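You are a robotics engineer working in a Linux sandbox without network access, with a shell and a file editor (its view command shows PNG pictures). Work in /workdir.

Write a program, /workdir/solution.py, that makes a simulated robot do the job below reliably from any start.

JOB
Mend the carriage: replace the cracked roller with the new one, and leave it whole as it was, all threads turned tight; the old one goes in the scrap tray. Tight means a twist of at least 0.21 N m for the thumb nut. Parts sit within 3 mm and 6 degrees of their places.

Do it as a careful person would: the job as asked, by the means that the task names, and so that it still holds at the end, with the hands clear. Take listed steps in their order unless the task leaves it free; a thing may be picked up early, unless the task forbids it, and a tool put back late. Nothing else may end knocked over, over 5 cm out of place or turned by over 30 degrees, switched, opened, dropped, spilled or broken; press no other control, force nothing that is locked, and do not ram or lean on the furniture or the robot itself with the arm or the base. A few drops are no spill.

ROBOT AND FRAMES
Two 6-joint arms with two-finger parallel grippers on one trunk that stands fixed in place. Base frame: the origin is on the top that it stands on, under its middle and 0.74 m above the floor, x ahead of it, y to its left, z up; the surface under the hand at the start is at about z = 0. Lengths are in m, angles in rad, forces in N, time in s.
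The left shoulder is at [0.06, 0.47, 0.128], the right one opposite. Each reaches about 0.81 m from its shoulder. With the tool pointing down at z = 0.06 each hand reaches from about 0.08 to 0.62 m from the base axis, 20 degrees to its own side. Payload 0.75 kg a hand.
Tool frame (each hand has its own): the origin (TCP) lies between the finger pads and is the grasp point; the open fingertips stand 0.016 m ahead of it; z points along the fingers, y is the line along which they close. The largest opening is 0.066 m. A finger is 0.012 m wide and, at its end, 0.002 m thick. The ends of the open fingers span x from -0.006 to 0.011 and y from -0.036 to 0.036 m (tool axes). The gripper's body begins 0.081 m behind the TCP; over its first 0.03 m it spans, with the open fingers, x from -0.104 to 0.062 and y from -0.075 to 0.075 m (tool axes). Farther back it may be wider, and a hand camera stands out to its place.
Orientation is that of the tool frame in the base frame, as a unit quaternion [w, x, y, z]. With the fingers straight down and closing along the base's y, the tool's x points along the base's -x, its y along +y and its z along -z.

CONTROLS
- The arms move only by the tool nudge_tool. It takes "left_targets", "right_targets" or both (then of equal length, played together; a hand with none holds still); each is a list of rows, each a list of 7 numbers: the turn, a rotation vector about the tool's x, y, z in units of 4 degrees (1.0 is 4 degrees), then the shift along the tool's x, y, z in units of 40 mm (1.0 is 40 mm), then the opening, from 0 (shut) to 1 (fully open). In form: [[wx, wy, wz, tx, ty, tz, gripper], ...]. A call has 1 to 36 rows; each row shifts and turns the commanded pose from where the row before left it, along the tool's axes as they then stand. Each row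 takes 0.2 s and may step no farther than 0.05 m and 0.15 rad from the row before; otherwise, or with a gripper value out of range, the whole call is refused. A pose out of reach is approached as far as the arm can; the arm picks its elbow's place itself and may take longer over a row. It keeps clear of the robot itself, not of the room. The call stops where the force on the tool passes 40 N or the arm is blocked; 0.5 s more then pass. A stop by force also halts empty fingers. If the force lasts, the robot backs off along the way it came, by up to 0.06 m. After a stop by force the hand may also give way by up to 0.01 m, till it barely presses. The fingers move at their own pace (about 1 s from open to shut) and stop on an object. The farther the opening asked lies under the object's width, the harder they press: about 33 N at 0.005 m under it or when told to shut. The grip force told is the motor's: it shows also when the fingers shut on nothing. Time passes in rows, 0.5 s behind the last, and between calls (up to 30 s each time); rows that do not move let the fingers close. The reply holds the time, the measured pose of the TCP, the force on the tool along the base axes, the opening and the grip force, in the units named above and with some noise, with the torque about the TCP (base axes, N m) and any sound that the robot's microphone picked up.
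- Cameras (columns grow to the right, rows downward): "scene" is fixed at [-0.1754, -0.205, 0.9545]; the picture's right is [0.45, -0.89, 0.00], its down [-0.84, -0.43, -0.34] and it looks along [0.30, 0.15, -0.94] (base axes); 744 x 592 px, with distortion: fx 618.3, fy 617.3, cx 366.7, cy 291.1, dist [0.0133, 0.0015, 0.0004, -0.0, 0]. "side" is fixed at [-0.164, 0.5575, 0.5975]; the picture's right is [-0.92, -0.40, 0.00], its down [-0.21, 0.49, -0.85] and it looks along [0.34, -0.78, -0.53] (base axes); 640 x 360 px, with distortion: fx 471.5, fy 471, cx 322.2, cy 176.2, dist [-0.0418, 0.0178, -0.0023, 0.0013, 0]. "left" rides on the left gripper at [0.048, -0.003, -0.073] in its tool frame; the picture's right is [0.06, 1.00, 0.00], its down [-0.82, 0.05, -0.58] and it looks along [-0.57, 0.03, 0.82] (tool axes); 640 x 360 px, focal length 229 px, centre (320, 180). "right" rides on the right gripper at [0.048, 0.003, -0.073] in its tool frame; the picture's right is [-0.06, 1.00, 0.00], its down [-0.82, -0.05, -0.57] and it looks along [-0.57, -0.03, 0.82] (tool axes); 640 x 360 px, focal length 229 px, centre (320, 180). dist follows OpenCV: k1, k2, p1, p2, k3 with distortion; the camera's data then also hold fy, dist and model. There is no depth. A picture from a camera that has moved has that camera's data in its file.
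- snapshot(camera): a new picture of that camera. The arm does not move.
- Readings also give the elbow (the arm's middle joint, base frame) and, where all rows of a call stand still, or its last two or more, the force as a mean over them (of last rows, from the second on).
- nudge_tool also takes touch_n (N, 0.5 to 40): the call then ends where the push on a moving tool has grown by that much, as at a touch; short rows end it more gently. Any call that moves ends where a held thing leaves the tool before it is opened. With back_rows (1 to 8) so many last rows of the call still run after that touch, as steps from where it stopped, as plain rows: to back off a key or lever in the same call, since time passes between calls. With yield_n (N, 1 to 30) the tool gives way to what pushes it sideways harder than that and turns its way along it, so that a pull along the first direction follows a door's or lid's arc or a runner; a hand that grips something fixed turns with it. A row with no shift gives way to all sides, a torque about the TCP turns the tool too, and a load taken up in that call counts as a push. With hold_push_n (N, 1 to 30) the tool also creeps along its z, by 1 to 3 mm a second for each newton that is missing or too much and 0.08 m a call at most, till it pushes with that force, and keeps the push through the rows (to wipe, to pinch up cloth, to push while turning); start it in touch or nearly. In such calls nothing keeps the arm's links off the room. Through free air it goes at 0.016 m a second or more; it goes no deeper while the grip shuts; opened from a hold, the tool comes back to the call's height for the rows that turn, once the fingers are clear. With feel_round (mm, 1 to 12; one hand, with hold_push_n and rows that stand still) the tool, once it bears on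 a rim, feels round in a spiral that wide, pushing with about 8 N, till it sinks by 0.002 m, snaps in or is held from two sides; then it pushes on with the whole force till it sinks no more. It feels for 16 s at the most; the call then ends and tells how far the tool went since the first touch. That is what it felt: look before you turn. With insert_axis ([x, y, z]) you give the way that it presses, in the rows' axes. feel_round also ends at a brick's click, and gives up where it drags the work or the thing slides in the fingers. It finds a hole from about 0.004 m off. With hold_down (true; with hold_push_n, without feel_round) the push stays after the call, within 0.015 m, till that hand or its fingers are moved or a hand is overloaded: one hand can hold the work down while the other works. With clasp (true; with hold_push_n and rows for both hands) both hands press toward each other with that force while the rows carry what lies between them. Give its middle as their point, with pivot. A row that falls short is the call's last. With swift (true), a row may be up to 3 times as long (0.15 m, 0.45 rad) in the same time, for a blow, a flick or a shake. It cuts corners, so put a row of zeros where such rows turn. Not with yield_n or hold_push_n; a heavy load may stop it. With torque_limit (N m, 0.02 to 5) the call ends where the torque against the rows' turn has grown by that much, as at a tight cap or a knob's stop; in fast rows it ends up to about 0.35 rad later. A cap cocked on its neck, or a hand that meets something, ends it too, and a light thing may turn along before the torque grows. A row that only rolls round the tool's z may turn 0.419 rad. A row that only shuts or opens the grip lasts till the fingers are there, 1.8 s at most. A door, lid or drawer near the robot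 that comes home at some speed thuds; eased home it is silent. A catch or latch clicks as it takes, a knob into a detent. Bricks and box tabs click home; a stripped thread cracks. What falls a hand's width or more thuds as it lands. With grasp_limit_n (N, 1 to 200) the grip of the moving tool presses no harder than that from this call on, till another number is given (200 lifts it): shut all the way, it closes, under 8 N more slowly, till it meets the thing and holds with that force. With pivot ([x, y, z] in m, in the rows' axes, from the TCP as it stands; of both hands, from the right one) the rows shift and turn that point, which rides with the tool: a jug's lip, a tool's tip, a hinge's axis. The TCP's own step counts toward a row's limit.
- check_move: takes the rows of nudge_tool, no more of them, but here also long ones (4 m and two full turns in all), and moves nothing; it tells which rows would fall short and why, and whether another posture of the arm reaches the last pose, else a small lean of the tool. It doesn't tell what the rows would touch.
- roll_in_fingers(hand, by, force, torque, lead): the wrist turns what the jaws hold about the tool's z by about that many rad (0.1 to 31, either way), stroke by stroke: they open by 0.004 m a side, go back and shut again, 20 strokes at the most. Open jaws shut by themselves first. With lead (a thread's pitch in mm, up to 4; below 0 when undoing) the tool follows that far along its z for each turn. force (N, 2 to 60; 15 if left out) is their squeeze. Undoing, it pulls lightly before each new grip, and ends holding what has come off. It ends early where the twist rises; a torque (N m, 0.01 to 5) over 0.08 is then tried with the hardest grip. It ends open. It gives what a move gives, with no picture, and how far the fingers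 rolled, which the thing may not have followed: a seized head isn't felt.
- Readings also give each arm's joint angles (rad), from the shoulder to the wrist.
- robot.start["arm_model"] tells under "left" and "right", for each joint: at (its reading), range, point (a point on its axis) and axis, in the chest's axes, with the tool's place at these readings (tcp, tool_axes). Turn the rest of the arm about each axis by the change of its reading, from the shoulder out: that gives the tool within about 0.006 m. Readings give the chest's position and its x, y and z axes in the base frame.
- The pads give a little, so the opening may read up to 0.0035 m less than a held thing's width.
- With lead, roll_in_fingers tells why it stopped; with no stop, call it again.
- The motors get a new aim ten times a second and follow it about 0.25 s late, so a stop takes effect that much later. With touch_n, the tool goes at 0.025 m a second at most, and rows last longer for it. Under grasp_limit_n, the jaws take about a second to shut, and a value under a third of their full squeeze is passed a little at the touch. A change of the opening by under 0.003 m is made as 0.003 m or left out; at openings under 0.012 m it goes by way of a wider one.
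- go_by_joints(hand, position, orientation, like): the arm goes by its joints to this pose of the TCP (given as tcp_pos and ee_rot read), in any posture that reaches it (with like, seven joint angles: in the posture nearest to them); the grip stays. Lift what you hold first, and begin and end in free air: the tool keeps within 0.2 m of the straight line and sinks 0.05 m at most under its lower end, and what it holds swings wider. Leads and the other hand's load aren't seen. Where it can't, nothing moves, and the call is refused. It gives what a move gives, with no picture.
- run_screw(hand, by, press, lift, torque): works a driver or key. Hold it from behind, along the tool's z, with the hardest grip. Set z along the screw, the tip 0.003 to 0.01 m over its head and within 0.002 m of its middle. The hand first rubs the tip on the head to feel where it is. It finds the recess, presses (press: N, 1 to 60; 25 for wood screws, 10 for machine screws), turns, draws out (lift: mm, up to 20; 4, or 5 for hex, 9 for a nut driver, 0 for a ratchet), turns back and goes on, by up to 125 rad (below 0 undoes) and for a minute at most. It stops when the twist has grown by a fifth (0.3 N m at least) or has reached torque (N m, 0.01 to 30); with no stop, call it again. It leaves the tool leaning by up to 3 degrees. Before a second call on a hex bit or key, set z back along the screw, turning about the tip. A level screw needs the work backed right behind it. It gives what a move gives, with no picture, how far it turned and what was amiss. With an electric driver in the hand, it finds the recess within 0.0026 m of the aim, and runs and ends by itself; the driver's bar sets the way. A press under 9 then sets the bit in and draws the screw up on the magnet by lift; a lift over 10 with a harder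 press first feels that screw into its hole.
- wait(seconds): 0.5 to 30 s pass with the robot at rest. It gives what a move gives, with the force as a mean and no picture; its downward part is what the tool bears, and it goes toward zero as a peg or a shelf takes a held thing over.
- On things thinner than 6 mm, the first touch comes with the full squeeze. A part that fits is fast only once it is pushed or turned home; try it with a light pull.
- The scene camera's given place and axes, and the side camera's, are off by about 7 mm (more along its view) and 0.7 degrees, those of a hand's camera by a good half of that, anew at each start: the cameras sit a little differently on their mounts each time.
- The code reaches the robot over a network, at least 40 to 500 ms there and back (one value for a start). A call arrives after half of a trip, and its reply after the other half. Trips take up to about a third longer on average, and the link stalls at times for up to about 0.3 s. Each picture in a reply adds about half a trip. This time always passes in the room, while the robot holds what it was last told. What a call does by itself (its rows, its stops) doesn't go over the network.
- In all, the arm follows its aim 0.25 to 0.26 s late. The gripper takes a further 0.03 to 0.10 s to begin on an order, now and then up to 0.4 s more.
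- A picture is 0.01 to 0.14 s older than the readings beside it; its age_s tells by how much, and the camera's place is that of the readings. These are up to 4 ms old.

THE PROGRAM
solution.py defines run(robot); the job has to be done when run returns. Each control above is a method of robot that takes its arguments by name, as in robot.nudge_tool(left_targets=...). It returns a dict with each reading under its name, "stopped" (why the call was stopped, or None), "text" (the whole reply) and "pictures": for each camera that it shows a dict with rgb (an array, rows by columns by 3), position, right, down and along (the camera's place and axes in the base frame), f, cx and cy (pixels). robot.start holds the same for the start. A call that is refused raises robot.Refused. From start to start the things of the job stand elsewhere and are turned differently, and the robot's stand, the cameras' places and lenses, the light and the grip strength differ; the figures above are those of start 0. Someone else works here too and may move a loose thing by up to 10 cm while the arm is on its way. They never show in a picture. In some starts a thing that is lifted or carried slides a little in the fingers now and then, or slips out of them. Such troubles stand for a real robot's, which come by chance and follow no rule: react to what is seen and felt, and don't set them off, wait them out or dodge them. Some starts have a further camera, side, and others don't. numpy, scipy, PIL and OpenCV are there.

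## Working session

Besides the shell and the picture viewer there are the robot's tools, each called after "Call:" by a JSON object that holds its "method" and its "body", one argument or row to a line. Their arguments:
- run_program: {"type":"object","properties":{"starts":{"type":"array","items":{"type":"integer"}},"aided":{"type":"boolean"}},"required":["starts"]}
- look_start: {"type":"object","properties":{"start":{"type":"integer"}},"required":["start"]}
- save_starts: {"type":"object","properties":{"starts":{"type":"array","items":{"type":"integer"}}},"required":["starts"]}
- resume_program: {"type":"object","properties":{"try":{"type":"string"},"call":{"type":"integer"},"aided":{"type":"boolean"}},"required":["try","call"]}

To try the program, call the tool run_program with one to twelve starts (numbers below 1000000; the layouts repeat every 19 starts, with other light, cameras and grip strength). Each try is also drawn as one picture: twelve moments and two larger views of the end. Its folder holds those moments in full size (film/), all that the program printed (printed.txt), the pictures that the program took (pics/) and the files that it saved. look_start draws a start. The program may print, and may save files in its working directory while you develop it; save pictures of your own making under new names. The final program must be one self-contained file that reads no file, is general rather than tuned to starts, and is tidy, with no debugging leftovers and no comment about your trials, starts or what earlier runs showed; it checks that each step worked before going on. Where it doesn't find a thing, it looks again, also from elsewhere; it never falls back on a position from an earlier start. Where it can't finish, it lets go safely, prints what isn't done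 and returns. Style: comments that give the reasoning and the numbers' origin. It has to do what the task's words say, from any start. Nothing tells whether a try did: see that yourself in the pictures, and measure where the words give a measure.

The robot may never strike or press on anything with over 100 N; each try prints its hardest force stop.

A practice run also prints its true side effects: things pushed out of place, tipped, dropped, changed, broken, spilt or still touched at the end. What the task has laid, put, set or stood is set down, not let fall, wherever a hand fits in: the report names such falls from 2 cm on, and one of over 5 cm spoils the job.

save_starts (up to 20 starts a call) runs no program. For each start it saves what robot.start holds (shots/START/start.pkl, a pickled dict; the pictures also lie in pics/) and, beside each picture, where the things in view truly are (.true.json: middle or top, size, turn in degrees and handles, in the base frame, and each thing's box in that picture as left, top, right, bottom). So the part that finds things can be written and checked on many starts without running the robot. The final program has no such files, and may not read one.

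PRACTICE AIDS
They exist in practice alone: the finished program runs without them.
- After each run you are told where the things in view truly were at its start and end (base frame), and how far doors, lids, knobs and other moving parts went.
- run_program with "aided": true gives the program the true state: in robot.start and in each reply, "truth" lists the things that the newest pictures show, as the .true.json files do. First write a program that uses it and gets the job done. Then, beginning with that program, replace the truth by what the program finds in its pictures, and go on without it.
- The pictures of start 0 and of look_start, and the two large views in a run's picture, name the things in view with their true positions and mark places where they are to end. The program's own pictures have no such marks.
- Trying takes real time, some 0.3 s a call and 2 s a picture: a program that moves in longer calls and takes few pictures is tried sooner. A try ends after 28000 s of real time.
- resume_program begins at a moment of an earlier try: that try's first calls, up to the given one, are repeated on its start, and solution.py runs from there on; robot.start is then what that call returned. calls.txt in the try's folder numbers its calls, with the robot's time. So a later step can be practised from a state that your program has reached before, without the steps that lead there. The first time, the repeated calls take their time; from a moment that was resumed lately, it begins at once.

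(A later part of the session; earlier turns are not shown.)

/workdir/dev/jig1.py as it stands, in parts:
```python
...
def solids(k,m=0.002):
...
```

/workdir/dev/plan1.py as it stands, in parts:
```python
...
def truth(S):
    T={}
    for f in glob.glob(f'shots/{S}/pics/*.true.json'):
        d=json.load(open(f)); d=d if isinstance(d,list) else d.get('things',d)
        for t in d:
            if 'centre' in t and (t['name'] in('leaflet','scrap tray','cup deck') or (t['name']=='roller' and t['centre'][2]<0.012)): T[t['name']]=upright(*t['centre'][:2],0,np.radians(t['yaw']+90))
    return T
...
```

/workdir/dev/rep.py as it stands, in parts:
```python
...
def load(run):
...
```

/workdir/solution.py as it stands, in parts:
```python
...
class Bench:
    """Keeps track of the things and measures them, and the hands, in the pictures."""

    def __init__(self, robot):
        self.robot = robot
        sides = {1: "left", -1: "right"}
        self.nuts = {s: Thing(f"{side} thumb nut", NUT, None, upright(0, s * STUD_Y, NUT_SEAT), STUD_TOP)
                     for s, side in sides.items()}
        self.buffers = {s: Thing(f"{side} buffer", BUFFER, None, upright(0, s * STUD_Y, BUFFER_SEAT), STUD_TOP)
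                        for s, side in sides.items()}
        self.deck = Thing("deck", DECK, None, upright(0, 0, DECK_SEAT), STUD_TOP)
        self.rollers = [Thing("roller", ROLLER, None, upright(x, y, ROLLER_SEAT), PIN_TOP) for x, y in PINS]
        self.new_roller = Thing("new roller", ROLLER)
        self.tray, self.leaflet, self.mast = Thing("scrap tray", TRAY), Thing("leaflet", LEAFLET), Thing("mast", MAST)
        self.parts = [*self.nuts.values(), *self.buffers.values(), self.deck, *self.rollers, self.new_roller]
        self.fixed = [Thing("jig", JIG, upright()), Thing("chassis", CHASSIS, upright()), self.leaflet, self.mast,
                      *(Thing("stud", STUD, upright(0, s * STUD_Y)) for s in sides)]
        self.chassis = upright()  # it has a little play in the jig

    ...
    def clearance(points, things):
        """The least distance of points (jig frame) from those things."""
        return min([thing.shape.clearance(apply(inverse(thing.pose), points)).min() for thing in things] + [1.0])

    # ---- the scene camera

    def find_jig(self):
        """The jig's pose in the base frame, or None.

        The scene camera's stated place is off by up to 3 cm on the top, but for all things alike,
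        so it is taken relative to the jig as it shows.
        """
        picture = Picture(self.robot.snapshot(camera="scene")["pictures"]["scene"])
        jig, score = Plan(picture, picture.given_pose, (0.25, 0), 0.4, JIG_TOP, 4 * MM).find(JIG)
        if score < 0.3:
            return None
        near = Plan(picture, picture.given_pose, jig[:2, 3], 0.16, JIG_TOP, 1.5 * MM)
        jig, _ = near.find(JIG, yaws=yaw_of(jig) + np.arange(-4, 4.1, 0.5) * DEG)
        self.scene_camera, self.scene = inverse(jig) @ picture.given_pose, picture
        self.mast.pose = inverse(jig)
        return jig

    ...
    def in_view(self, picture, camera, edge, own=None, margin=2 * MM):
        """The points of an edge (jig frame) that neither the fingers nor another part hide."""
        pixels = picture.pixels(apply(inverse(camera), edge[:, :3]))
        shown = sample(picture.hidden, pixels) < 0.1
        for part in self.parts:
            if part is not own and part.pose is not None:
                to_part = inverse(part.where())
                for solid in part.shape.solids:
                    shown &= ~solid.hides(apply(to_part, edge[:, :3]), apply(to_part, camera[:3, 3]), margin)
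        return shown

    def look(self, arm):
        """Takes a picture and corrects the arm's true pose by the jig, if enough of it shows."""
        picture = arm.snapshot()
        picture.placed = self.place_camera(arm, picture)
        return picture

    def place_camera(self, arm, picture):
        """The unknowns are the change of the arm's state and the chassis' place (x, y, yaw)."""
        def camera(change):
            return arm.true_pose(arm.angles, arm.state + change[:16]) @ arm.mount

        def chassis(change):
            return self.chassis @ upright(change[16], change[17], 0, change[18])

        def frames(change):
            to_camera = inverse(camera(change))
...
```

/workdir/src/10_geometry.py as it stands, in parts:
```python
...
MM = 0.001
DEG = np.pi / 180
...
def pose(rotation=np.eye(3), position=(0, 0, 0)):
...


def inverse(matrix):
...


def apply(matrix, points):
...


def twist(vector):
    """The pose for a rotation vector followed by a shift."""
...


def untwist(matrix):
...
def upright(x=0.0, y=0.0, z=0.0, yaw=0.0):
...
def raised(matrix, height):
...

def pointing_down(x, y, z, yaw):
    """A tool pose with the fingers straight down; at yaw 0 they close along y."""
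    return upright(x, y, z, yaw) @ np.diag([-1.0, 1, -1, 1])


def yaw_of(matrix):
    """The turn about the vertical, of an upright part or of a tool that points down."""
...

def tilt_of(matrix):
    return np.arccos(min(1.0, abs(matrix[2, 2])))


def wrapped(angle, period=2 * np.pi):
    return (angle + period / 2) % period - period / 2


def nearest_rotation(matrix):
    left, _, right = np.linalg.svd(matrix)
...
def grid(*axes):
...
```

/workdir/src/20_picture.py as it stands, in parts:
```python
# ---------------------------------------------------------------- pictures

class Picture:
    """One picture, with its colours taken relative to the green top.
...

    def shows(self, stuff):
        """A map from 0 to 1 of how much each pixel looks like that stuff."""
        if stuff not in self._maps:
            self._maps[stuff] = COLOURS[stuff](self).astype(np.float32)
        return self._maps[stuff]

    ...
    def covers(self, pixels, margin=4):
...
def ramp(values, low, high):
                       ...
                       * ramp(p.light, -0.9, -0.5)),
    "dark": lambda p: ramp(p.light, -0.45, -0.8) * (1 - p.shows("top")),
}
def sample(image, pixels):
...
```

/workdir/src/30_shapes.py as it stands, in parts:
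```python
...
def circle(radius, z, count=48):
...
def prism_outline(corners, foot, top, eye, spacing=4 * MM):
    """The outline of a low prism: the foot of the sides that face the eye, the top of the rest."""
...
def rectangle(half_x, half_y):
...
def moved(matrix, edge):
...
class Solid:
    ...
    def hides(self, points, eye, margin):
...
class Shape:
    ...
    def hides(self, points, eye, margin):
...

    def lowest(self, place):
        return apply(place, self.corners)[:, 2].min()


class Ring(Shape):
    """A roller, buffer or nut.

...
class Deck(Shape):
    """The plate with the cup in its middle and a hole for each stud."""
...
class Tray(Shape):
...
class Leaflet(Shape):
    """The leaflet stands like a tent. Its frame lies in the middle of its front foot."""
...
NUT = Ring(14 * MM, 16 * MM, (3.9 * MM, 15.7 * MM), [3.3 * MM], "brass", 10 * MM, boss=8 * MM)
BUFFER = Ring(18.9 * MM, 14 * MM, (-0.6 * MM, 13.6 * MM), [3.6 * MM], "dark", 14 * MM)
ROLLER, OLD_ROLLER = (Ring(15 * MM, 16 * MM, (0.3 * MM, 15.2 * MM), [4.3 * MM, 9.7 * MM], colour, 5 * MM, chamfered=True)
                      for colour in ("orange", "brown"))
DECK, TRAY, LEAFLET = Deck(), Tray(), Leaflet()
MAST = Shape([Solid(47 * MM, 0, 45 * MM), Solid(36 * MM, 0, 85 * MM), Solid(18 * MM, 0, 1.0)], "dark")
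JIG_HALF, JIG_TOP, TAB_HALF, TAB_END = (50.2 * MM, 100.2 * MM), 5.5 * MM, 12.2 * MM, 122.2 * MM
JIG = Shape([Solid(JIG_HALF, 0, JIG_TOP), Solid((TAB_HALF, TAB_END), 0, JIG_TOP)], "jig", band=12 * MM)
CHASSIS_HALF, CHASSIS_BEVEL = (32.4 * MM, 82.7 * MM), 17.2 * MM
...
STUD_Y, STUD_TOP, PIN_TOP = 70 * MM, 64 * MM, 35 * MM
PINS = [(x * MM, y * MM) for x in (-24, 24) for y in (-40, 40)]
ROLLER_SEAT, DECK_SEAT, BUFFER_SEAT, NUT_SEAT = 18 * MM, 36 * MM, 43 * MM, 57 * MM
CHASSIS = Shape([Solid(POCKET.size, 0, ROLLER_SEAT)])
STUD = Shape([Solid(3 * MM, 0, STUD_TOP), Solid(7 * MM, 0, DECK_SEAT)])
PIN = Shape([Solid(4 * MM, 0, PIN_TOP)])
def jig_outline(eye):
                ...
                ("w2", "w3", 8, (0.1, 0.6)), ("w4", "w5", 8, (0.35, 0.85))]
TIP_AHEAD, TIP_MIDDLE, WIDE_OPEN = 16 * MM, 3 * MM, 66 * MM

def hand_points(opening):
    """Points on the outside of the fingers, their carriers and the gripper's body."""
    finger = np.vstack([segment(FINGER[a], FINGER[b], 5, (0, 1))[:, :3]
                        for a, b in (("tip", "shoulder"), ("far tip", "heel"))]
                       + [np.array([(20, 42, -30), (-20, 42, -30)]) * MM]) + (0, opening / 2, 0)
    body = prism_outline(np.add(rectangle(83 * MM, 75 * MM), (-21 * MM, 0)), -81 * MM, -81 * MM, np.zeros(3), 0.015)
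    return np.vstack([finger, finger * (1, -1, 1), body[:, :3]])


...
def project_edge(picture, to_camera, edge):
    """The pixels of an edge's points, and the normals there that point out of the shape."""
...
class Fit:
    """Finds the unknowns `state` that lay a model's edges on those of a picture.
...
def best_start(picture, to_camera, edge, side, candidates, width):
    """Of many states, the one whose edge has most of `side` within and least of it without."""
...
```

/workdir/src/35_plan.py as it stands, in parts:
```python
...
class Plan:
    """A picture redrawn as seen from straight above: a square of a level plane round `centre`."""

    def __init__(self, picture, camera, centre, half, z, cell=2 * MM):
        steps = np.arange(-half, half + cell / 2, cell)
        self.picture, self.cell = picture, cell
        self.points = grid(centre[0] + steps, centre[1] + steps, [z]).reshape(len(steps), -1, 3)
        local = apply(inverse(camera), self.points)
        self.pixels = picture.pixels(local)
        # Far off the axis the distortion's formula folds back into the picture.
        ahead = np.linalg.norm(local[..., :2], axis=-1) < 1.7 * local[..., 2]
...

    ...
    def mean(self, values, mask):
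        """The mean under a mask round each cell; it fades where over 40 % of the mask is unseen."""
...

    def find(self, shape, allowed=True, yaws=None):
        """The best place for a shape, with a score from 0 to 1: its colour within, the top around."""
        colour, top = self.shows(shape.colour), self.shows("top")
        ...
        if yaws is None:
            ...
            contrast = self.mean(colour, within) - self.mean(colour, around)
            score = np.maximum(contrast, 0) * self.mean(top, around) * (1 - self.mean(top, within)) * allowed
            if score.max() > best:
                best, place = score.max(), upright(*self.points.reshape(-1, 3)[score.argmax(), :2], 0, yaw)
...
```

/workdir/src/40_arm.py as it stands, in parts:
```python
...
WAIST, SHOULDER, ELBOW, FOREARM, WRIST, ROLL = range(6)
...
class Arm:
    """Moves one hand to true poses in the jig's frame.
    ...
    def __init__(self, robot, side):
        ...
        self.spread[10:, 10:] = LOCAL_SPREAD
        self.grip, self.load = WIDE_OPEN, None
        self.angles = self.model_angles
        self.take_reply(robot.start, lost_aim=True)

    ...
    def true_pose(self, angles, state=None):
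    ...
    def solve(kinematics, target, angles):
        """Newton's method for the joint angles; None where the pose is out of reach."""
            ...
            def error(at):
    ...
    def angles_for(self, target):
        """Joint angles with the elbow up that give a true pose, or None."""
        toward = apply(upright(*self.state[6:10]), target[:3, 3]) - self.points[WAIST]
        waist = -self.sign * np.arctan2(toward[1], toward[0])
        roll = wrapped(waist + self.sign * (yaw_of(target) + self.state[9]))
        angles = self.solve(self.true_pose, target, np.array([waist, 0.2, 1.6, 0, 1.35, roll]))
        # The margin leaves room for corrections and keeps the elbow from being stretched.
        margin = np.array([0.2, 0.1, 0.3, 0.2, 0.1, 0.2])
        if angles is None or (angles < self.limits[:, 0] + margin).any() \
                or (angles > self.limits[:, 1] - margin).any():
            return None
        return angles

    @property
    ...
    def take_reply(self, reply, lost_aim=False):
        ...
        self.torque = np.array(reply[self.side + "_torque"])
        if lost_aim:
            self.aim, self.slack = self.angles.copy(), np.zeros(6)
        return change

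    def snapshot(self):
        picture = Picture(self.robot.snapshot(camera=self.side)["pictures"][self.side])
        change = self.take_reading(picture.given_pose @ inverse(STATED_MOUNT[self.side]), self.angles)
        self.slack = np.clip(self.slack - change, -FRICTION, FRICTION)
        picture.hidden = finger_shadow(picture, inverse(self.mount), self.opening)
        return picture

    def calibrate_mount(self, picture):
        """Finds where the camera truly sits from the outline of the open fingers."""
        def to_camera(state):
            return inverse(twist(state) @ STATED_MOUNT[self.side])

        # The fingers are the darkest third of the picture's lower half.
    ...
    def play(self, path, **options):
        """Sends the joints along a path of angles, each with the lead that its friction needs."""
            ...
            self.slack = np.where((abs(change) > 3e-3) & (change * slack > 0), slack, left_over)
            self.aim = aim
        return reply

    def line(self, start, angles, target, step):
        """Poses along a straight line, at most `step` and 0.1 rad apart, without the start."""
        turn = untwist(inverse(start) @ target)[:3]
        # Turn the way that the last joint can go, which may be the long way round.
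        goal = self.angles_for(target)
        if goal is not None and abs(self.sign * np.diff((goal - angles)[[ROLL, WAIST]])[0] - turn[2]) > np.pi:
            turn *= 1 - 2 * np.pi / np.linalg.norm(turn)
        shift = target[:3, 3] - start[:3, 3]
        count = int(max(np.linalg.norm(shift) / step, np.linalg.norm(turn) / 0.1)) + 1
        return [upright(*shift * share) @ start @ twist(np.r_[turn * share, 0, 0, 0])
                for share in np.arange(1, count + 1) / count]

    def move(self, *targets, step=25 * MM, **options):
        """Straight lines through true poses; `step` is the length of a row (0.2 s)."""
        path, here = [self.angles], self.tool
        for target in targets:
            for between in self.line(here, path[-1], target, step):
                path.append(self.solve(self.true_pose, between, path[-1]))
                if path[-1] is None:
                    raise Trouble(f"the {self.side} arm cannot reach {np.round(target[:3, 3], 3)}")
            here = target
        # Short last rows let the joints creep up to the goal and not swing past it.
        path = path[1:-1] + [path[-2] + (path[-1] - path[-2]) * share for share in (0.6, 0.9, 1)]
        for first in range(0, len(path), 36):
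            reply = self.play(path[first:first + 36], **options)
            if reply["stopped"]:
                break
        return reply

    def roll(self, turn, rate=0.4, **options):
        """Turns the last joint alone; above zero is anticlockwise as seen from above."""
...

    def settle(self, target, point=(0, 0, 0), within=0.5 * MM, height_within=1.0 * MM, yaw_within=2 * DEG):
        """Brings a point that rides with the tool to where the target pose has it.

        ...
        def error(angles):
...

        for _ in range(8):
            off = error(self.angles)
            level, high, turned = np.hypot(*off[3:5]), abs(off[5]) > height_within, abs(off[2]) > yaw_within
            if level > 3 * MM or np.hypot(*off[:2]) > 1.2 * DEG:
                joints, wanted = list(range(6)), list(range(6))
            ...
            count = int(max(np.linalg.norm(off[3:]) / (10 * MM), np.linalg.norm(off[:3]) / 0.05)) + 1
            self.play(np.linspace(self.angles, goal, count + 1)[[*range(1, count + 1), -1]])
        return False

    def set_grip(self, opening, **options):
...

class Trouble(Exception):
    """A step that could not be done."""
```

```bash
cd /workdir; python3 - <<'EOF'
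# ---- geometry
g=open('src/10_geometry.py').read()
g=g.replace('''def pointing_down(''','''def backed(tool, distance):
    return tool @ upright(z=-distance)


def pointing_down(''')
g=g.replace('''def tilt_of(matrix):
    return np.arccos(min(1.0, abs(matrix[2, 2])))
''','''def tilt_of(matrix):
    """The angle of a part's axis from straight up."""
    return np.arccos(np.clip(matrix[2, 2], -1, 1))


def lean_of(tool):
    """A tool's turn from straight down about the line along which its fingers close."""
    return np.arctan2(tool[2, 0], -tool[2, 2])
''')
open('src/10_geometry.py','w').write(g)

p=open('src/20_picture.py').read()
p=p.replace('''"dark": lambda p: ramp(p.light, -0.45, -0.8) * (1 - p.shows("top")),''','''"dark": lambda p: ramp(p.light, -0.45, -0.8) * (1 - p.shows("top")),''')
open('src/20_picture.py','w').write(p)

s=open('src/30_shapes.py').read()
s=s.replace('''    return np.vstack([finger, finger * (1, -1, 1), body[:, :3]])''','''    wrist = [circle(45 * MM, z, 12)[:, :3] for z in (-0.14, -0.2)]
    return np.vstack([finger, finger * (1, -1, 1), body[:, :3], *wrist])''')
s=s.replace('''    """Points on the outside of the fingers, their carriers and the gripper's body."""''','''    """Points on the outside of the fingers, their carriers, the gripper's body and the wrist."""''')
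s=s.replace("TIP_AHEAD, TIP_MIDDLE, WIDE_OPEN = 16 * MM, 3 * MM, 66 * MM","TIP_AHEAD, WIDE_OPEN = 16 * MM, 66 * MM")
s=s.replace('''DECK, TRAY, LEAFLET = Deck(), Tray(), Leaflet()
''','''DECK, TRAY, LEAFLET = Deck(), Tray(), Leaflet()
CUP_FLOOR = Ring(23.9 * MM, 0, (0, 0), [], "dark", 0)
''')
s=s.replace('''    def lowest(self, place):
        return apply(place, self.corners)[:, 2].min()
''','''    def lowest(self, place):
        return apply(place, self.corners)[:, 2].min()

    def upside_down(self, place):
        return place @ twist([np.pi, 0, 0, 0, 0, self.height])
''')
open('src/30_shapes.py','w').write(s)

p=open('src/35_plan.py').read()
p=p.replace('''    def __init__(self, picture, camera, centre, half, z, cell=2 * MM):''','''    def __init__(self, picture, centre, half, z, cell=2 * MM):''')
p=p.replace("local = apply(inverse(camera), self.points)","local = apply(inverse(picture.camera), self.points)")
p=p.replace('''    def shows(self, stuff):''','''    def leave_out(self, shape, place, margin):
        """Counts as unseen what lies behind that shape."""
        points, eye = (apply(inverse(place), at) for at in (self.points.reshape(-1, 3), self.picture.camera[:3, 3]))
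        self.seen &= ~shape.hides(points, eye, margin).reshape(self.seen.shape)

    def shows(self, stuff):''')
p=p.replace('''    def find(self, shape, allowed=True, yaws=None):
        """The best place for a shape, with a score from 0 to 1: its colour within, the top around."""''','''    def find(self, shape, allowed=True, yaws=None, on_top=True):
        """The best place for a shape, with a score from 0 to 1: its colour within, the top around."""''')
p=p.replace('''            score = np.maximum(contrast, 0) * self.mean(top, around) * (1 - self.mean(top, within)) * allowed
''','''            setting = self.mean(top, around) if on_top else 0.7 + 0.3 * self.mean(top, around)
            score = np.maximum(contrast, 0) * setting * (1 - self.mean(top, within)) * allowed
''')
open('src/35_plan.py','w').write(p)

a=open('src/40_arm.py').read()
a=a.replace('''        self.grip, self.load = WIDE_OPEN, None
''','''        self.grip, self.load, self.resting = WIDE_OPEN, None, False
''')
a=a.replace('''        waist = -self.sign * np.arctan2(toward[1], toward[0])
''','''        if np.hypot(*toward[:2]) > 0.7:
            return None
        waist = -self.sign * np.arctan2(toward[1], toward[0])
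''')
a=a.replace('''        # The margin leaves room for corrections and keeps the elbow from being stretched.
        margin = np.array([0.2, 0.1, 0.3, 0.2, 0.1, 0.2])
        if angles is None or (angles < self.limits[:, 0] + margin).any() \\
                or (angles > self.limits[:, 1] - margin).any():
            return None
        return angles
''','''        # The margin leaves room for corrections and keeps the elbow and the wrist from being straight.
        margin = np.array([0.2, 0.1, 0.3, 1.8, 0.1, 0.2])
        if angles is None or angles[WRIST] < 0.45 or (angles < self.limits[:, 0] + margin).any() \\
                or (angles > self.limits[:, 1] - margin).any():
            return None
        return angles
''')
a=a.replace('''        if lost_aim:
            self.aim, self.slack = self.angles.copy(), np.zeros(6)
        return change
''','''        if lost_aim:
            self.aim, self.slack = self.angles.copy(), np.zeros(6)
        return change

    def feel_load(self):
        """The opening reads up to 3.5 mm under a held part's width; less, and the part is gone."""
        if self.load and self.opening < 2 * self.load.shape.radius - 6 * MM:
            part = self.release()
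            part.lost = True
            raise Mishap(f"the {part.name} slipped out of the fingers")

    def release(self):
        part, self.load = self.load, None
        part.pose, part.holder = part.where(), None
        return part
''')
a=a.replace('''            self.aim = aim
        return reply
''','''            self.aim = aim
        self.feel_load()
        return reply
''')
i=a.index('    def line('); j=a.index('    def roll(')
a=a[:i]+'''    def line(self, start, angles, target, step):
        """Poses along a straight line, at most `step` and 0.1 rad apart, without the start."""
        yaws = [yaw_of(tool) for tool in (start, target)]
        leans = [untwist(inverse(pointing_down(0, 0, 0, yaw)) @ tool)[:3] for yaw, tool in zip(yaws, (start, target))]
        turn, goal = wrapped(yaws[1] - yaws[0]), self.angles_for(target)
        if goal is not None:  # the last joint decides which way round, which may be the long way
            by_joints = self.sign * ((goal - angles)[ROLL] - (goal - angles)[WAIST])
            turn = by_joints + wrapped(turn - by_joints)
        shift, lean = target[:3, 3] - start[:3, 3], leans[1] - leans[0]
        count = int(max(np.linalg.norm(shift) / step, (abs(turn) + np.linalg.norm(lean)) / 0.1)) + 1
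        return [pointing_down(*start[:3, 3] + shift * share, yaws[0] + turn * share)
                @ twist(np.r_[leans[0] + lean * share, 0, 0, 0]) for share in np.arange(1, count + 1) / count]

    def move(self, *targets, step=25 * MM, **options):
        """Straight lines through true poses; `step` is the length of a row (0.2 s)."""
        path, here = [self.angles], self.tool
        for target in targets:
            for between in self.line(here, path[-1], target, step):
                path.append(self.solve(self.true_pose, between, path[-1]))
                if path[-1] is None:
                    raise Trouble(f"the {self.side} arm cannot reach {np.round(target[:3, 3], 3)}")
            here = target
        # Short last rows let the joints creep up to the goal and not swing past it.
        path = path[1:-1] + [path[-2] + (path[-1] - path[-2]) * share for share in (0.6, 0.9, 1)]
        for first in range(0, len(path), 36):
            stopped = self.play(path[first:first + 36], **options)["stopped"]
            if stopped:
                raise Mishap(f"the {self.side} arm was stopped: {stopped}")

'''+a[j:]
a=a.replace("within=0.5 * MM, height_within=1.0 * MM","within=1.0 * MM, height_within=1.2 * MM")
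a=a.replace('''        for _ in range(8):
            off = error(self.angles)
            level, high, turned = np.hypot(*off[3:5]), abs(off[5]) > height_within, abs(off[2]) > yaw_within
''','''        for patience in np.linspace(1, 1.7, 8):
            off = error(self.angles) / patience
            level, high, turned = np.hypot(*off[3:5]), abs(off[5]) > height_within, abs(off[2]) > yaw_within
            off *= patience
''')
a=a.replace('''            self.play(np.linspace(self.angles, goal, count + 1)[[*range(1, count + 1), -1]])
        return False
''','''            if self.play(np.linspace(self.angles, goal, count + 1)[[*range(1, count + 1), -1]])["stopped"]:
                raise Mishap(f"the {self.side} hand met something")
        return False
''')
a=a.replace('''    def snapshot(self):
        picture = Picture(self.robot.snapshot(camera=self.side)["pictures"][self.side])
''','''    def snapshot(self):
        picture = Picture(self.robot.snapshot(camera=self.side)["pictures"][self.side])
''')
a=a.replace('''class Trouble(Exception):
    """A step that could not be done."""
''','''class Trouble(Exception):
    """A step that could not be done."""


class Mishap(Trouble):
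    """A part got away or a move was stopped; the step can be begun anew."""
''')
open('src/40_arm.py','w').write(a)
EOF
cat > src/50_bench.py <<'EOF'
# ---------------------------------------------------------------- the things on the bench

# How far a part may be from a guess, as three turns and three shifts: lying flat on the top,
# on its stud or pin, between the fingers (tool axes), and fallen anyhow.
LYING = [0.5 * DEG, 0.5 * DEG, 4 * DEG, 5 * MM, 5 * MM, 1 * MM]
ON_POST = [1 * DEG, 1 * DEG, 0.5 * DEG, 0.4 * MM, 0.4 * MM, 4 * MM]
HELD = [1 * DEG, 3 * DEG, 3 * DEG, 3 * MM, 0.5 * MM, 3 * MM]
FALLEN = [10 * DEG, 10 * DEG, 10 * DEG, 5 * MM, 5 * MM, 8 * MM]


class Thing:
    """`pose` is in the jig's frame, or in the tool's while `holder` has it; None till it is found.

    A part of the carriage also has a `seat` there, and the height `post` of its stud or pin.
    `lost` says that the thing is no longer where its pose has it.
    """

    def __init__(self, name, shape, pose=None, seat=None, post=None):
        self.name, self.shape, self.seat, self.post = name, shape, seat, post
        self.pose, self.holder, self.seated = seat if pose is None else pose, None, seat is not None
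        self.lost = self.pose is None

    def where(self):
        return self.holder.tool @ self.pose if self.holder else self.pose

    def middle(self):
        return apply(self.where(), self.shape.middle)


class Bench:
    """Keeps track of the things and measures them, and the hands, in the pictures."""

    def __init__(self, robot):
        self.robot = robot
        sides = {1: "left", -1: "right"}
        self.nuts = {s: Thing(f"{side} thumb nut", NUT, None, upright(0, s * STUD_Y, NUT_SEAT), STUD_TOP)
                     for s, side in sides.items()}
        self.buffers = {s: Thing(f"{side} buffer", BUFFER, None, upright(0, s * STUD_Y, BUFFER_SEAT), STUD_TOP)
                        for s, side in sides.items()}
        self.deck = Thing("deck", DECK, None, upright(0, 0, DECK_SEAT), STUD_TOP)
        self.new_roller = Thing("new roller", ROLLER)
        self.rollers = [Thing("roller", ROLLER, None, upright(x, y, ROLLER_SEAT), PIN_TOP) for x, y in PINS]
        self.rollers.append(self.new_roller)
        self.tray, self.leaflet, self.mast = Thing("scrap tray", TRAY), Thing("leaflet", LEAFLET), Thing("mast", MAST)
        self.jig = Thing("jig", JIG, upright())
        self.parts = [*self.nuts.values(), *self.buffers.values(), self.deck, *self.rollers]
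        self.fixed = [self.jig, self.leaflet, self.mast, Thing("chassis", CHASSIS, upright()),
                      *(Thing("stud", STUD, upright(0, s * STUD_Y)) for s in sides),
                      *(Thing("pin", PIN, upright(x, y)) for x, y in PINS)]
        self.chassis = upright()  # it has a little play in the jig

    def standing(self, but=()):
        return [thing for thing in self.parts + self.fixed + [self.tray]
                if not thing.lost and not thing.holder and thing not in but]

    def tall(self):
        return [thing for thing in (self.leaflet, self.mast) if not thing.lost]

    def clearance(self, points, things):
        """The least distance of points (jig frame) from those things.

        The leaflet and the mast are known only from afar, so they get a centimetre more.
        """
        return min([thing.shape.clearance(apply(inverse(thing.pose), points)).min() - 10 * MM * (thing in self.tall())
                    for thing in things] + [1.0])

    def seat_of(self, part, height=None):
        return self.chassis @ upright(*part.seat[:2, 3], part.seat[2, 3] if height is None else height)

    # ---- the scene camera

    def find_jig(self):
        """The jig's pose in the base frame, or None.

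        The scene camera's stated place is off by up to 3 cm on the top, but for all things alike,
        so it is taken relative to the jig as it shows.
        """
        picture = Picture(self.robot.snapshot(camera="scene")["pictures"]["scene"])
        picture.camera = picture.given_pose
        jig, score = Plan(picture, (0.25, 0), 0.4, JIG_TOP, 4 * MM).find(JIG)
        if score < 0.3:
            return None
        near = Plan(picture, jig[:2, 3], 0.16, JIG_TOP, 1.5 * MM)
        jig, _ = near.find(JIG, yaws=yaw_of(jig) + np.arange(-4, 4.1, 0.5) * DEG)
        picture.camera = inverse(jig) @ picture.given_pose
        self.scene, self.mast.pose, self.mast.lost = picture, inverse(jig), False
        return jig

    def look_from_afar(self):
        camera = self.scene.camera
        self.scene = Picture(self.robot.snapshot(camera="scene")["pictures"]["scene"])
        self.scene.camera = camera
        return self.scene

    def find_leaflet(self):
        plan = Plan(self.scene, (0.1, 0), 0.5, 0, 4 * MM)
        # Farther than 0.3 m it is out of the way, and there the wall behind the top looks like it.
        self.leaflet.pose, score = plan.find(LEAFLET, plan.points[..., 0] < 0.3, np.arange(-45, 46, 3) * DEG)
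        self.leaflet.lost = score < 0.2

    def spot(self, picture, thing, centre=(0, 0), within=0.5, on_top=True, not_at=()):
        """Looks for a thing by its colour and size; returns its rough pose, as if flat on the top, or None."""
        cell = 2 * MM if thing.shape.extent < 0.05 else 3 * MM
        plan = Plan(picture, centre, within + thing.shape.extent + 0.02, thing.shape.height / 2, cell)
        allowed = np.linalg.norm(plan.points[..., :2] - centre, axis=-1) < within
        for place in not_at:
            allowed &= np.linalg.norm(plan.points[..., :2] - place[:2, 3], axis=-1) > thing.shape.extent
        for other in self.standing(but=[thing]):
            if other is self.leaflet or (other is self.jig and on_top):
                allowed &= other.shape.beside(apply(inverse(other.pose), plan.points)) > 0
            elif other.shape.colour == thing.shape.colour:
                plan.leave_out(other.shape, other.pose, 3 * MM)
            elif other is self.deck and thing.shape.colour == "dark":
                plan.leave_out(DECK.solids[1], other.pose, 0)
        place, score = plan.find(thing.shape, allowed, on_top=on_top)
        self.score = score
        return place if score > 0.3 else None

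    # ---- the hand cameras

    def in_view(self, picture, camera, edge, own=None, margin=2 * MM):
        """The points of an edge (jig frame) that neither the fingers nor another part hide."""
        pixels = picture.pixels(apply(inverse(camera), edge[:, :3]))
        shown = sample(picture.hidden, pixels) < 0.1
        for part in self.parts:
            if part is not own and not part.lost:
                to_part = inverse(part.where())
                shown &= ~part.shape.hides(apply(to_part, edge[:, :3]), apply(to_part, camera[:3, 3]), margin)
        return shown

    def look(self, arm):
        """Takes a picture and corrects the arm's true pose by the jig, if enough of it shows."""
        picture = arm.snapshot()
        self.place_camera(arm, picture)
        picture.camera = arm.camera
        return picture

    def place_camera(self, arm, picture):
        """The unknowns are the change of the arm's state and the chassis' place (x, y, yaw)."""
        def camera(change):
            return arm.true_pose(arm.angles, arm.state + change[:16]) @ arm.mount

        def chassis(change):
            return self.chassis @ upright(change[16], change[17], 0, change[18])

        def frames(change):
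            to_camera = inverse(camera(change))
            return to_camera, to_camera @ chassis(change)

        side = (picture.shows("jig") - picture.shows("top")) * (1 - picture.hidden)

        def edges(change, reach):
            now = camera(change)
            outline = jig_outline(now[:3, 3])
            found = [(0, outline[self.in_view(picture, now, outline)], side)]
            if reach <= 3:  # close enough not to mistake one edge for its neighbour
                rim = prism_outline(rectangle(*CHASSIS_HALF), CHASSIS_BEVEL, CHASSIS_BEVEL, now[:3, 3])
                found.append((1, rim[self.in_view(picture, now, rim)], None))
                for roller in self.rollers:
                    if roller.seated:
                        rim = moved(roller.seat, np.vstack(ROLLER.edges(now[:3, 3] - roller.seat[:3, 3])))
                        found.append((1, rim[self.in_view(picture, now, rim, roller)], None))
            return [item for item in found if len(item[1])]

        start, reaches = np.zeros(19), (8, 4, 3, 3, 2)
        if arm.spread[WRIST, WRIST] > (1.9 * DEG) ** 2:
            # The first picture: try out the offsets that shift, turn and scale the view most.
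            tries = grid(*[np.linspace(-14, 14, 19) * DEG] * 2, np.array([-4, 0, 4]) * DEG, [-0.012, 0, 0.012])
            candidates = np.zeros((len(tries), 19))
            candidates[:, [FOREARM, WRIST, ROLL, 8]] = tries
            outline = jig_outline(arm.camera[:3, 3])
            start = best_start(picture, lambda change: frames(change)[0], outline, side, candidates, 4)
            reaches = (14, 10, 6, 4, 3, 3, 2)
        spread = block_diag(arm.spread, np.diag(np.square([0.4 * MM, 0.4 * MM, 0.25 * DEG])))
        fit = Fit(picture, frames, edges, spread, reaches, start)
        picture.fit = fit
        if fit.count < 50 or fit.share < 0.6:
            return False
        arm.state, arm.spread, self.chassis = arm.state + fit.state[:16], fit.spread[:16, :16], chassis(fit.state)
        return True

    def measure(self, picture, part, guess, spread, axes=np.eye(3), reaches=(10, 6, 4, 3, 2)):
        """Fits a part's pose near a guess; `spread` is that of turns and shifts along `axes`."""
        frame = pose(axes, apply(guess, part.shape.middle))
        rest, to_camera, side = inverse(frame) @ guess, inverse(picture.camera), picture.side(part.shape.colour)

        def edges(change, reach):
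            now = frame @ twist(change) @ rest
            outline, inner = part.shape.edges(apply(inverse(now), picture.camera[:3, 3]))
            found = [(outline, side)] if reach > 3 else [(outline, None), (inner, None)]
            found = [(edge[self.in_view(picture, picture.camera, moved(now, edge), part, 0.5 * MM)], by)
                     for edge, by in found if len(edge)]
            return [(0, edge, by) for edge, by in found if len(edge)]

        fit = Fit(picture, lambda change: [to_camera @ frame @ twist(change) @ rest], edges,
                  np.diag(np.square(spread)), reaches)
        fit.pose = frame @ twist(fit.state) @ rest
        fit.share *= min(1, fit.count / 30)  # a few points fit anywhere
        return fit

    @staticmethod
    def likely_poses(picture, shape, attitudes, middles, count):
        """Tries a shape's edges in each attitude and at each place; gives the best few poses."""
        to_camera, side, centre = inverse(picture.camera), picture.side(shape.colour), middles.mean(0)
        tried = []
        for attitude in attitudes:
            place = pose(attitude, centre - attitude @ shape.middle)
            outline, inner = shape.edges(apply(inverse(place), picture.camera[:3, 3]))
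            edge = moved(place, outline if shape.round else np.vstack([outline, inner]))
            step = 3 * project_edge(picture, to_camera, edge)[1]
            pixels = picture.pixels(apply(to_camera, edge[:, :3] + (middles - centre)[:, None]))
            within, without = pixels - step, pixels + step
            score = np.minimum(np.linalg.norm(sample(picture.logs, within) - sample(picture.logs, without), axis=2), 0.6)
            score += np.clip(sample(side, within) - sample(side, without), -1, 1) * (np.arange(len(edge)) < len(outline))
            shown = picture.covers(pixels) & (sample(picture.hidden, within) + sample(picture.hidden, without) < 0.1)
            score = (score * shown).sum(1) / (shown.sum(1) + 0.2 * len(edge))
            tried.append((score.max(), upright(*middles[score.argmax()] - centre) @ place))
        return [place for _, place in sorted(tried, key=lambda item: -item[0])[:count]]

    def measure_load(self, picture, part):
        """Finds how a part sits between the fingers, where it may have slid or turned."""
        guess, axes, shape = part.where(), part.holder.tool[:3, :3], part.shape
        fits = [self.measure(picture, part, guess, HELD, axes, (4, 3, 3, 2))]
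        if fits[0].share < 0.8:
            turns = grid([0], np.arange(-30, 31, 6), [0] if shape.round else np.arange(-12, 13, 4)) * DEG
            attitudes = axes @ Rotation.from_rotvec(turns).as_matrix() @ axes.T @ guess[:3, :3]
            middles = part.middle() + grid(np.arange(-12, 13, 1.5), [0], np.arange(-8, 13, 2)) @ axes.T * MM
            guesses = self.likely_poses(picture, shape, attitudes, middles, 3)
            guesses += [shape.upside_down(guess)] * bool(shape.boss)
            fits += [self.measure(picture, part, place, HELD, axes, (6, 4, 3, 3, 2)) for place in guesses]
        fit = best_of(fits[:1], fits[1:])
        if fit.share > 0.55:
            part.pose = inverse(part.holder.tool) @ fit.pose

    def examine(self, picture, part, middle, spacing):
        """Fits of a part that may lie any way up, with its middle near the ray to `middle`."""
        ray = picture.camera[:3, 3] - middle
        heights = np.arange(6, 80, 8) * MM if JIG.beside(middle) < 60 * MM else np.array([8, 14, 20]) * MM
        beside = grid(*[np.arange(-3, 4) * spacing if part.shape.round else np.arange(-1, 2) * spacing] * 2, [0])
        middles = np.vstack([middle + ray * (z - middle[2]) / ray[2] + beside for z in heights])
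        guesses = self.likely_poses(picture, part.shape, part.shape.attitudes(), middles, 8)
        if part.shape.boss:
            guesses += [part.shape.upside_down(guess) for guess in guesses[:4]]
        return [self.measure(picture, part, guess, FALLEN, reaches=(8, 6, 4, 3, 3, 2)) for guess in guesses]

    def locate(self, picture, part, centre, within):
        """Finds a loose part near `centre` and how it lies; tells whether it did."""
        shape, rejected = part.shape, []
        for _ in range(3):
            flat = self.spot(picture, part, centre, within, not shape.round, rejected)
            plain, others = [], []
            if flat is not None:
                rejected.append(flat)
                plain = [self.measure(picture, part, guess, LYING)
                         for guess in [flat] + [shape.upside_down(flat)] * bool(shape.boss)]
            if not plain or max(fit.share for fit in plain) < 0.85:
                if shape is DECK:  # on the chassis, which is of the same metal, only its cup stands out
                    places = grid(*[np.arange(-60, 61, 3)] * 2, np.arange(10, 80, 8)) * MM + (*centre, 0)
                    cup = self.likely_poses(picture, CUP_FLOOR, [np.eye(3)], places, 1)[0]
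                    others = self.examine(picture, part, cup[:3, 3] - (0, 0, 3 * MM), 3 * MM)
                elif flat is not None:
                    others = self.examine(picture, part, apply(flat, shape.middle), 2.5 * MM)
            fit = best_of(plain, others)
            if fit and fit.share > 0.6:
                part.pose, part.lost = self.at_rest(picture, shape, fit.pose), False
                return True
            if flat is None or shape is DECK:
                break
        return False

    @staticmethod
    def at_rest(picture, shape, place):
        """One picture tells distance poorly, so a part that nearly touches the top is taken to."""
        if not shape.boss and place[2, 2] < 0:
            place = shape.upside_down(place)
        height = shape.lowest(place)
        if height < 3 * MM:
            ray = picture.camera[:3, 3] - place[:3, 3]
            place = upright(*-ray * height / ray[2]) @ place
        return place

    def is_bare(self, picture, part, place, stuff):
        """Whether only that stuff shows round a place, as far as the part in the hand lets it be seen."""
        plan = Plan(picture, place[:2, 3], part.shape.extent + 20 * MM, place[2, 3])
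        plan.leave_out(part.shape, part.where(), 3 * MM)
        near = plan.seen & (part.shape.beside(apply(inverse(place), plan.points)) < 14 * MM)
        return (plan.shows(stuff)[near] < 0.1).sum() < 0.06 * near.sum() + 5


def best_of(plain, others):
    """The fit with most points on an edge; the freer ones have to be clearly better."""
    rated = [(fit.share, fit) for fit in plain] + [(fit.share - 0.1, fit) for fit in others]
    return max(rated, key=lambda item: item[0])[1] if rated else None


EOF
cat > src/60_hands.py <<'EOF'
# ---------------------------------------------------------------- getting about, taking and putting

HOVER = 30 * MM               # from a grip back to where the fingertips are clear of the part
AMPLE = 20 * MM               # more room than this round the hand is no better
LEAN = (-55 * DEG, 38 * DEG)  # how far the hand can lean on the top before its body comes near it
YAWS = np.arange(24) * 15 * DEG


def opening_for(part):
    return min(WIDE_OPEN, 2 * part.shape.radius + 14 * MM)


def grip_on(part, place, turn, lean=0.0):
    """The tool's pose that grips a part at that place across its axis.

    The fingertips stay 3 mm above a ring's foot, and 2 mm above the plate round the deck's cup.
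    """
    middle, past = (12 * MM, 2.7 * MM) if part.shape is DECK else (part.shape.middle[2], part.shape.middle[2] - 3 * MM)
    tool = backed(place @ pointing_down(0, 0, middle, turn) @ twist([0, lean, 0, 0, 0, 0]), TIP_AHEAD - past)
    tips = apply(tool, hand_points(opening_for(part))[[0, 5]])
    return raised(tool, max(0, 2 * MM - tips[:, 2].min()))


def tool_for(part, place, yaw):
    """The tool's pose, at about that yaw, that stands the part in the hand on that place.

    Where the hand cannot lean far enough, the part stands on its edge there.
    """
    turn = yaw - yaw_of(place @ inverse(part.pose))
    tool = place @ upright(yaw=turn if part.shape.round else np.pi * round(turn / np.pi)) @ inverse(part.pose)
    about = upright(*apply(part.pose, part.shape.middle))
    tool = tool @ about @ twist([0, np.clip(lean_of(tool), *LEAN) - lean_of(tool), 0, 0, 0, 0]) @ inverse(about)
    return raised(tool, place[2, 3] - part.shape.lowest(tool @ part.pose))


def sits_square(part):
    """Whether the part is held well enough to go onto its stud or pin."""
    off = untwist(inverse(part.pose) @ inverse(grip_on(part, raised(upright(), 0.1), 0)) @ raised(upright(), 0.1))
    foot, axis = part.pose[:3, 3], part.pose[:3, 2]
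    depth = foot[2] - (TIP_AHEAD + (9.3 * MM if part.shape is DECK else 3 * MM))
    return (-axis[2] > np.cos(12 * DEG) and abs(foot[0]) < 8 * MM and -3 * MM < depth < 7 * MM
            and (part.shape.round or abs(part.pose[0, 1]) < np.sin(20 * DEG)))


class Hands:
    """What either arm does with a single part."""

    def __init__(self, robot):
        self.bench = Bench(robot)
        self.arms = {1: Arm(robot, "left"), -1: Arm(robot, "right")}

    # ---- getting about

    @staticmethod
    def carriage_yaw(arm):
        """The camera looks along the carriage from the arm's own side, and sees most of the jig."""
        return -arm.sign * np.pi / 2

    @staticmethod
    def rest_pose(arm):
        """In front of its shoulder, out of the other arm's way and of the scene camera's view."""
        return inverse(upright(*arm.state[6:10])) @ pointing_down(0.24, arm.sign * 0.42, 0.22, -arm.sign * 0.6)

    def room(self, tools, points, things):
        return self.bench.clearance(np.vstack([apply(tool, points) for tool in tools]), things)

    def travel(self, arm, target):
        """Goes up only as far as the things on the way ask, across, and straight down."""
        self.rest(self.arms[-arm.sign])
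        arm.resting = False
        start, points, tall = arm.tool, hand_points(max(arm.opening, arm.grip)), self.bench.tall()
        if arm.load:
            points = np.vstack([points, apply(arm.load.pose, arm.load.shape.corners)])

        def across(route):
            tools, angles = [route[0]], arm.angles
            for tool in route[1:]:
                tools += arm.line(tools[-1], angles, tool, 10 * MM)
                reached = arm.angles_for(tool)
                angles = angles if reached is None else reached
            return tools

        height = max(start[2, 3], target[2, 3])
        first, last = raised(start, height - start[2, 3]), raised(target, height - target[2, 3])
        # Near the mast or the leaflet it may have to turn at one end, or swing out past the carriage.
        halfway = (0, (start[1, 3] + target[1, 3]) / 2)
        vias = [pointing_down(*at, height, yaw_of(like))
                for at, like in ((last[:2, 3], start), (first[:2, 3], target), (halfway, start), (halfway, target))]
        route = [first, last]
        if self.room(across(route), points, tall) < 10 * MM:
            routes = [route] + [[first, via, last] for via in vias if arm.angles_for(via) is not None]
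            route = max(routes, key=lambda way: min(self.room(across(way), points, tall), 10 * MM))
        tools, low = across(route), self.bench.standing(but=tall)
        # Someone may have moved a loose thing, so it also stays above the tallest of those.
        rise = max(0, TRAY.height + 6 * MM - min(apply(tool, points)[:, 2].min() for tool in tools))
        while rise < 0.1 and self.room([raised(tool, rise) for tool in tools], points, low) < 5 * MM:
            rise += 4 * MM
        arm.move(*[raised(tool, rise) for tool in route], target, step=12 * MM if arm.load else 25 * MM)

    def rest(self, arm):
        if not arm.resting:
            arm.resting = True  # so that the other arm isn't sent away in its turn
            self.travel_alone(arm, self.rest_pose(arm))
            arm.resting = True

    def choose(self, arm, tools, costs, opening, but=()):
        """Of these tool poses the one within reach that has most room for its cost, and that room."""
        points, things = hand_points(opening), self.bench.standing(but)
        rooms = np.array([min(self.room([tool, backed(tool, HOVER / 2), backed(tool, HOVER)], points, things), AMPLE)
                          for tool in tools])
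        for index in np.argsort(costs - rooms + 0.05 * (rooms < MM))[:40]:
            tool = tools[index]
            if all(arm.angles_for(at) is not None for at in (tool, raised(backed(tool, HOVER), 0.05))):
                return tool, rooms[index]
        return None, -1.0
EOF
```

```text
(no output)
```

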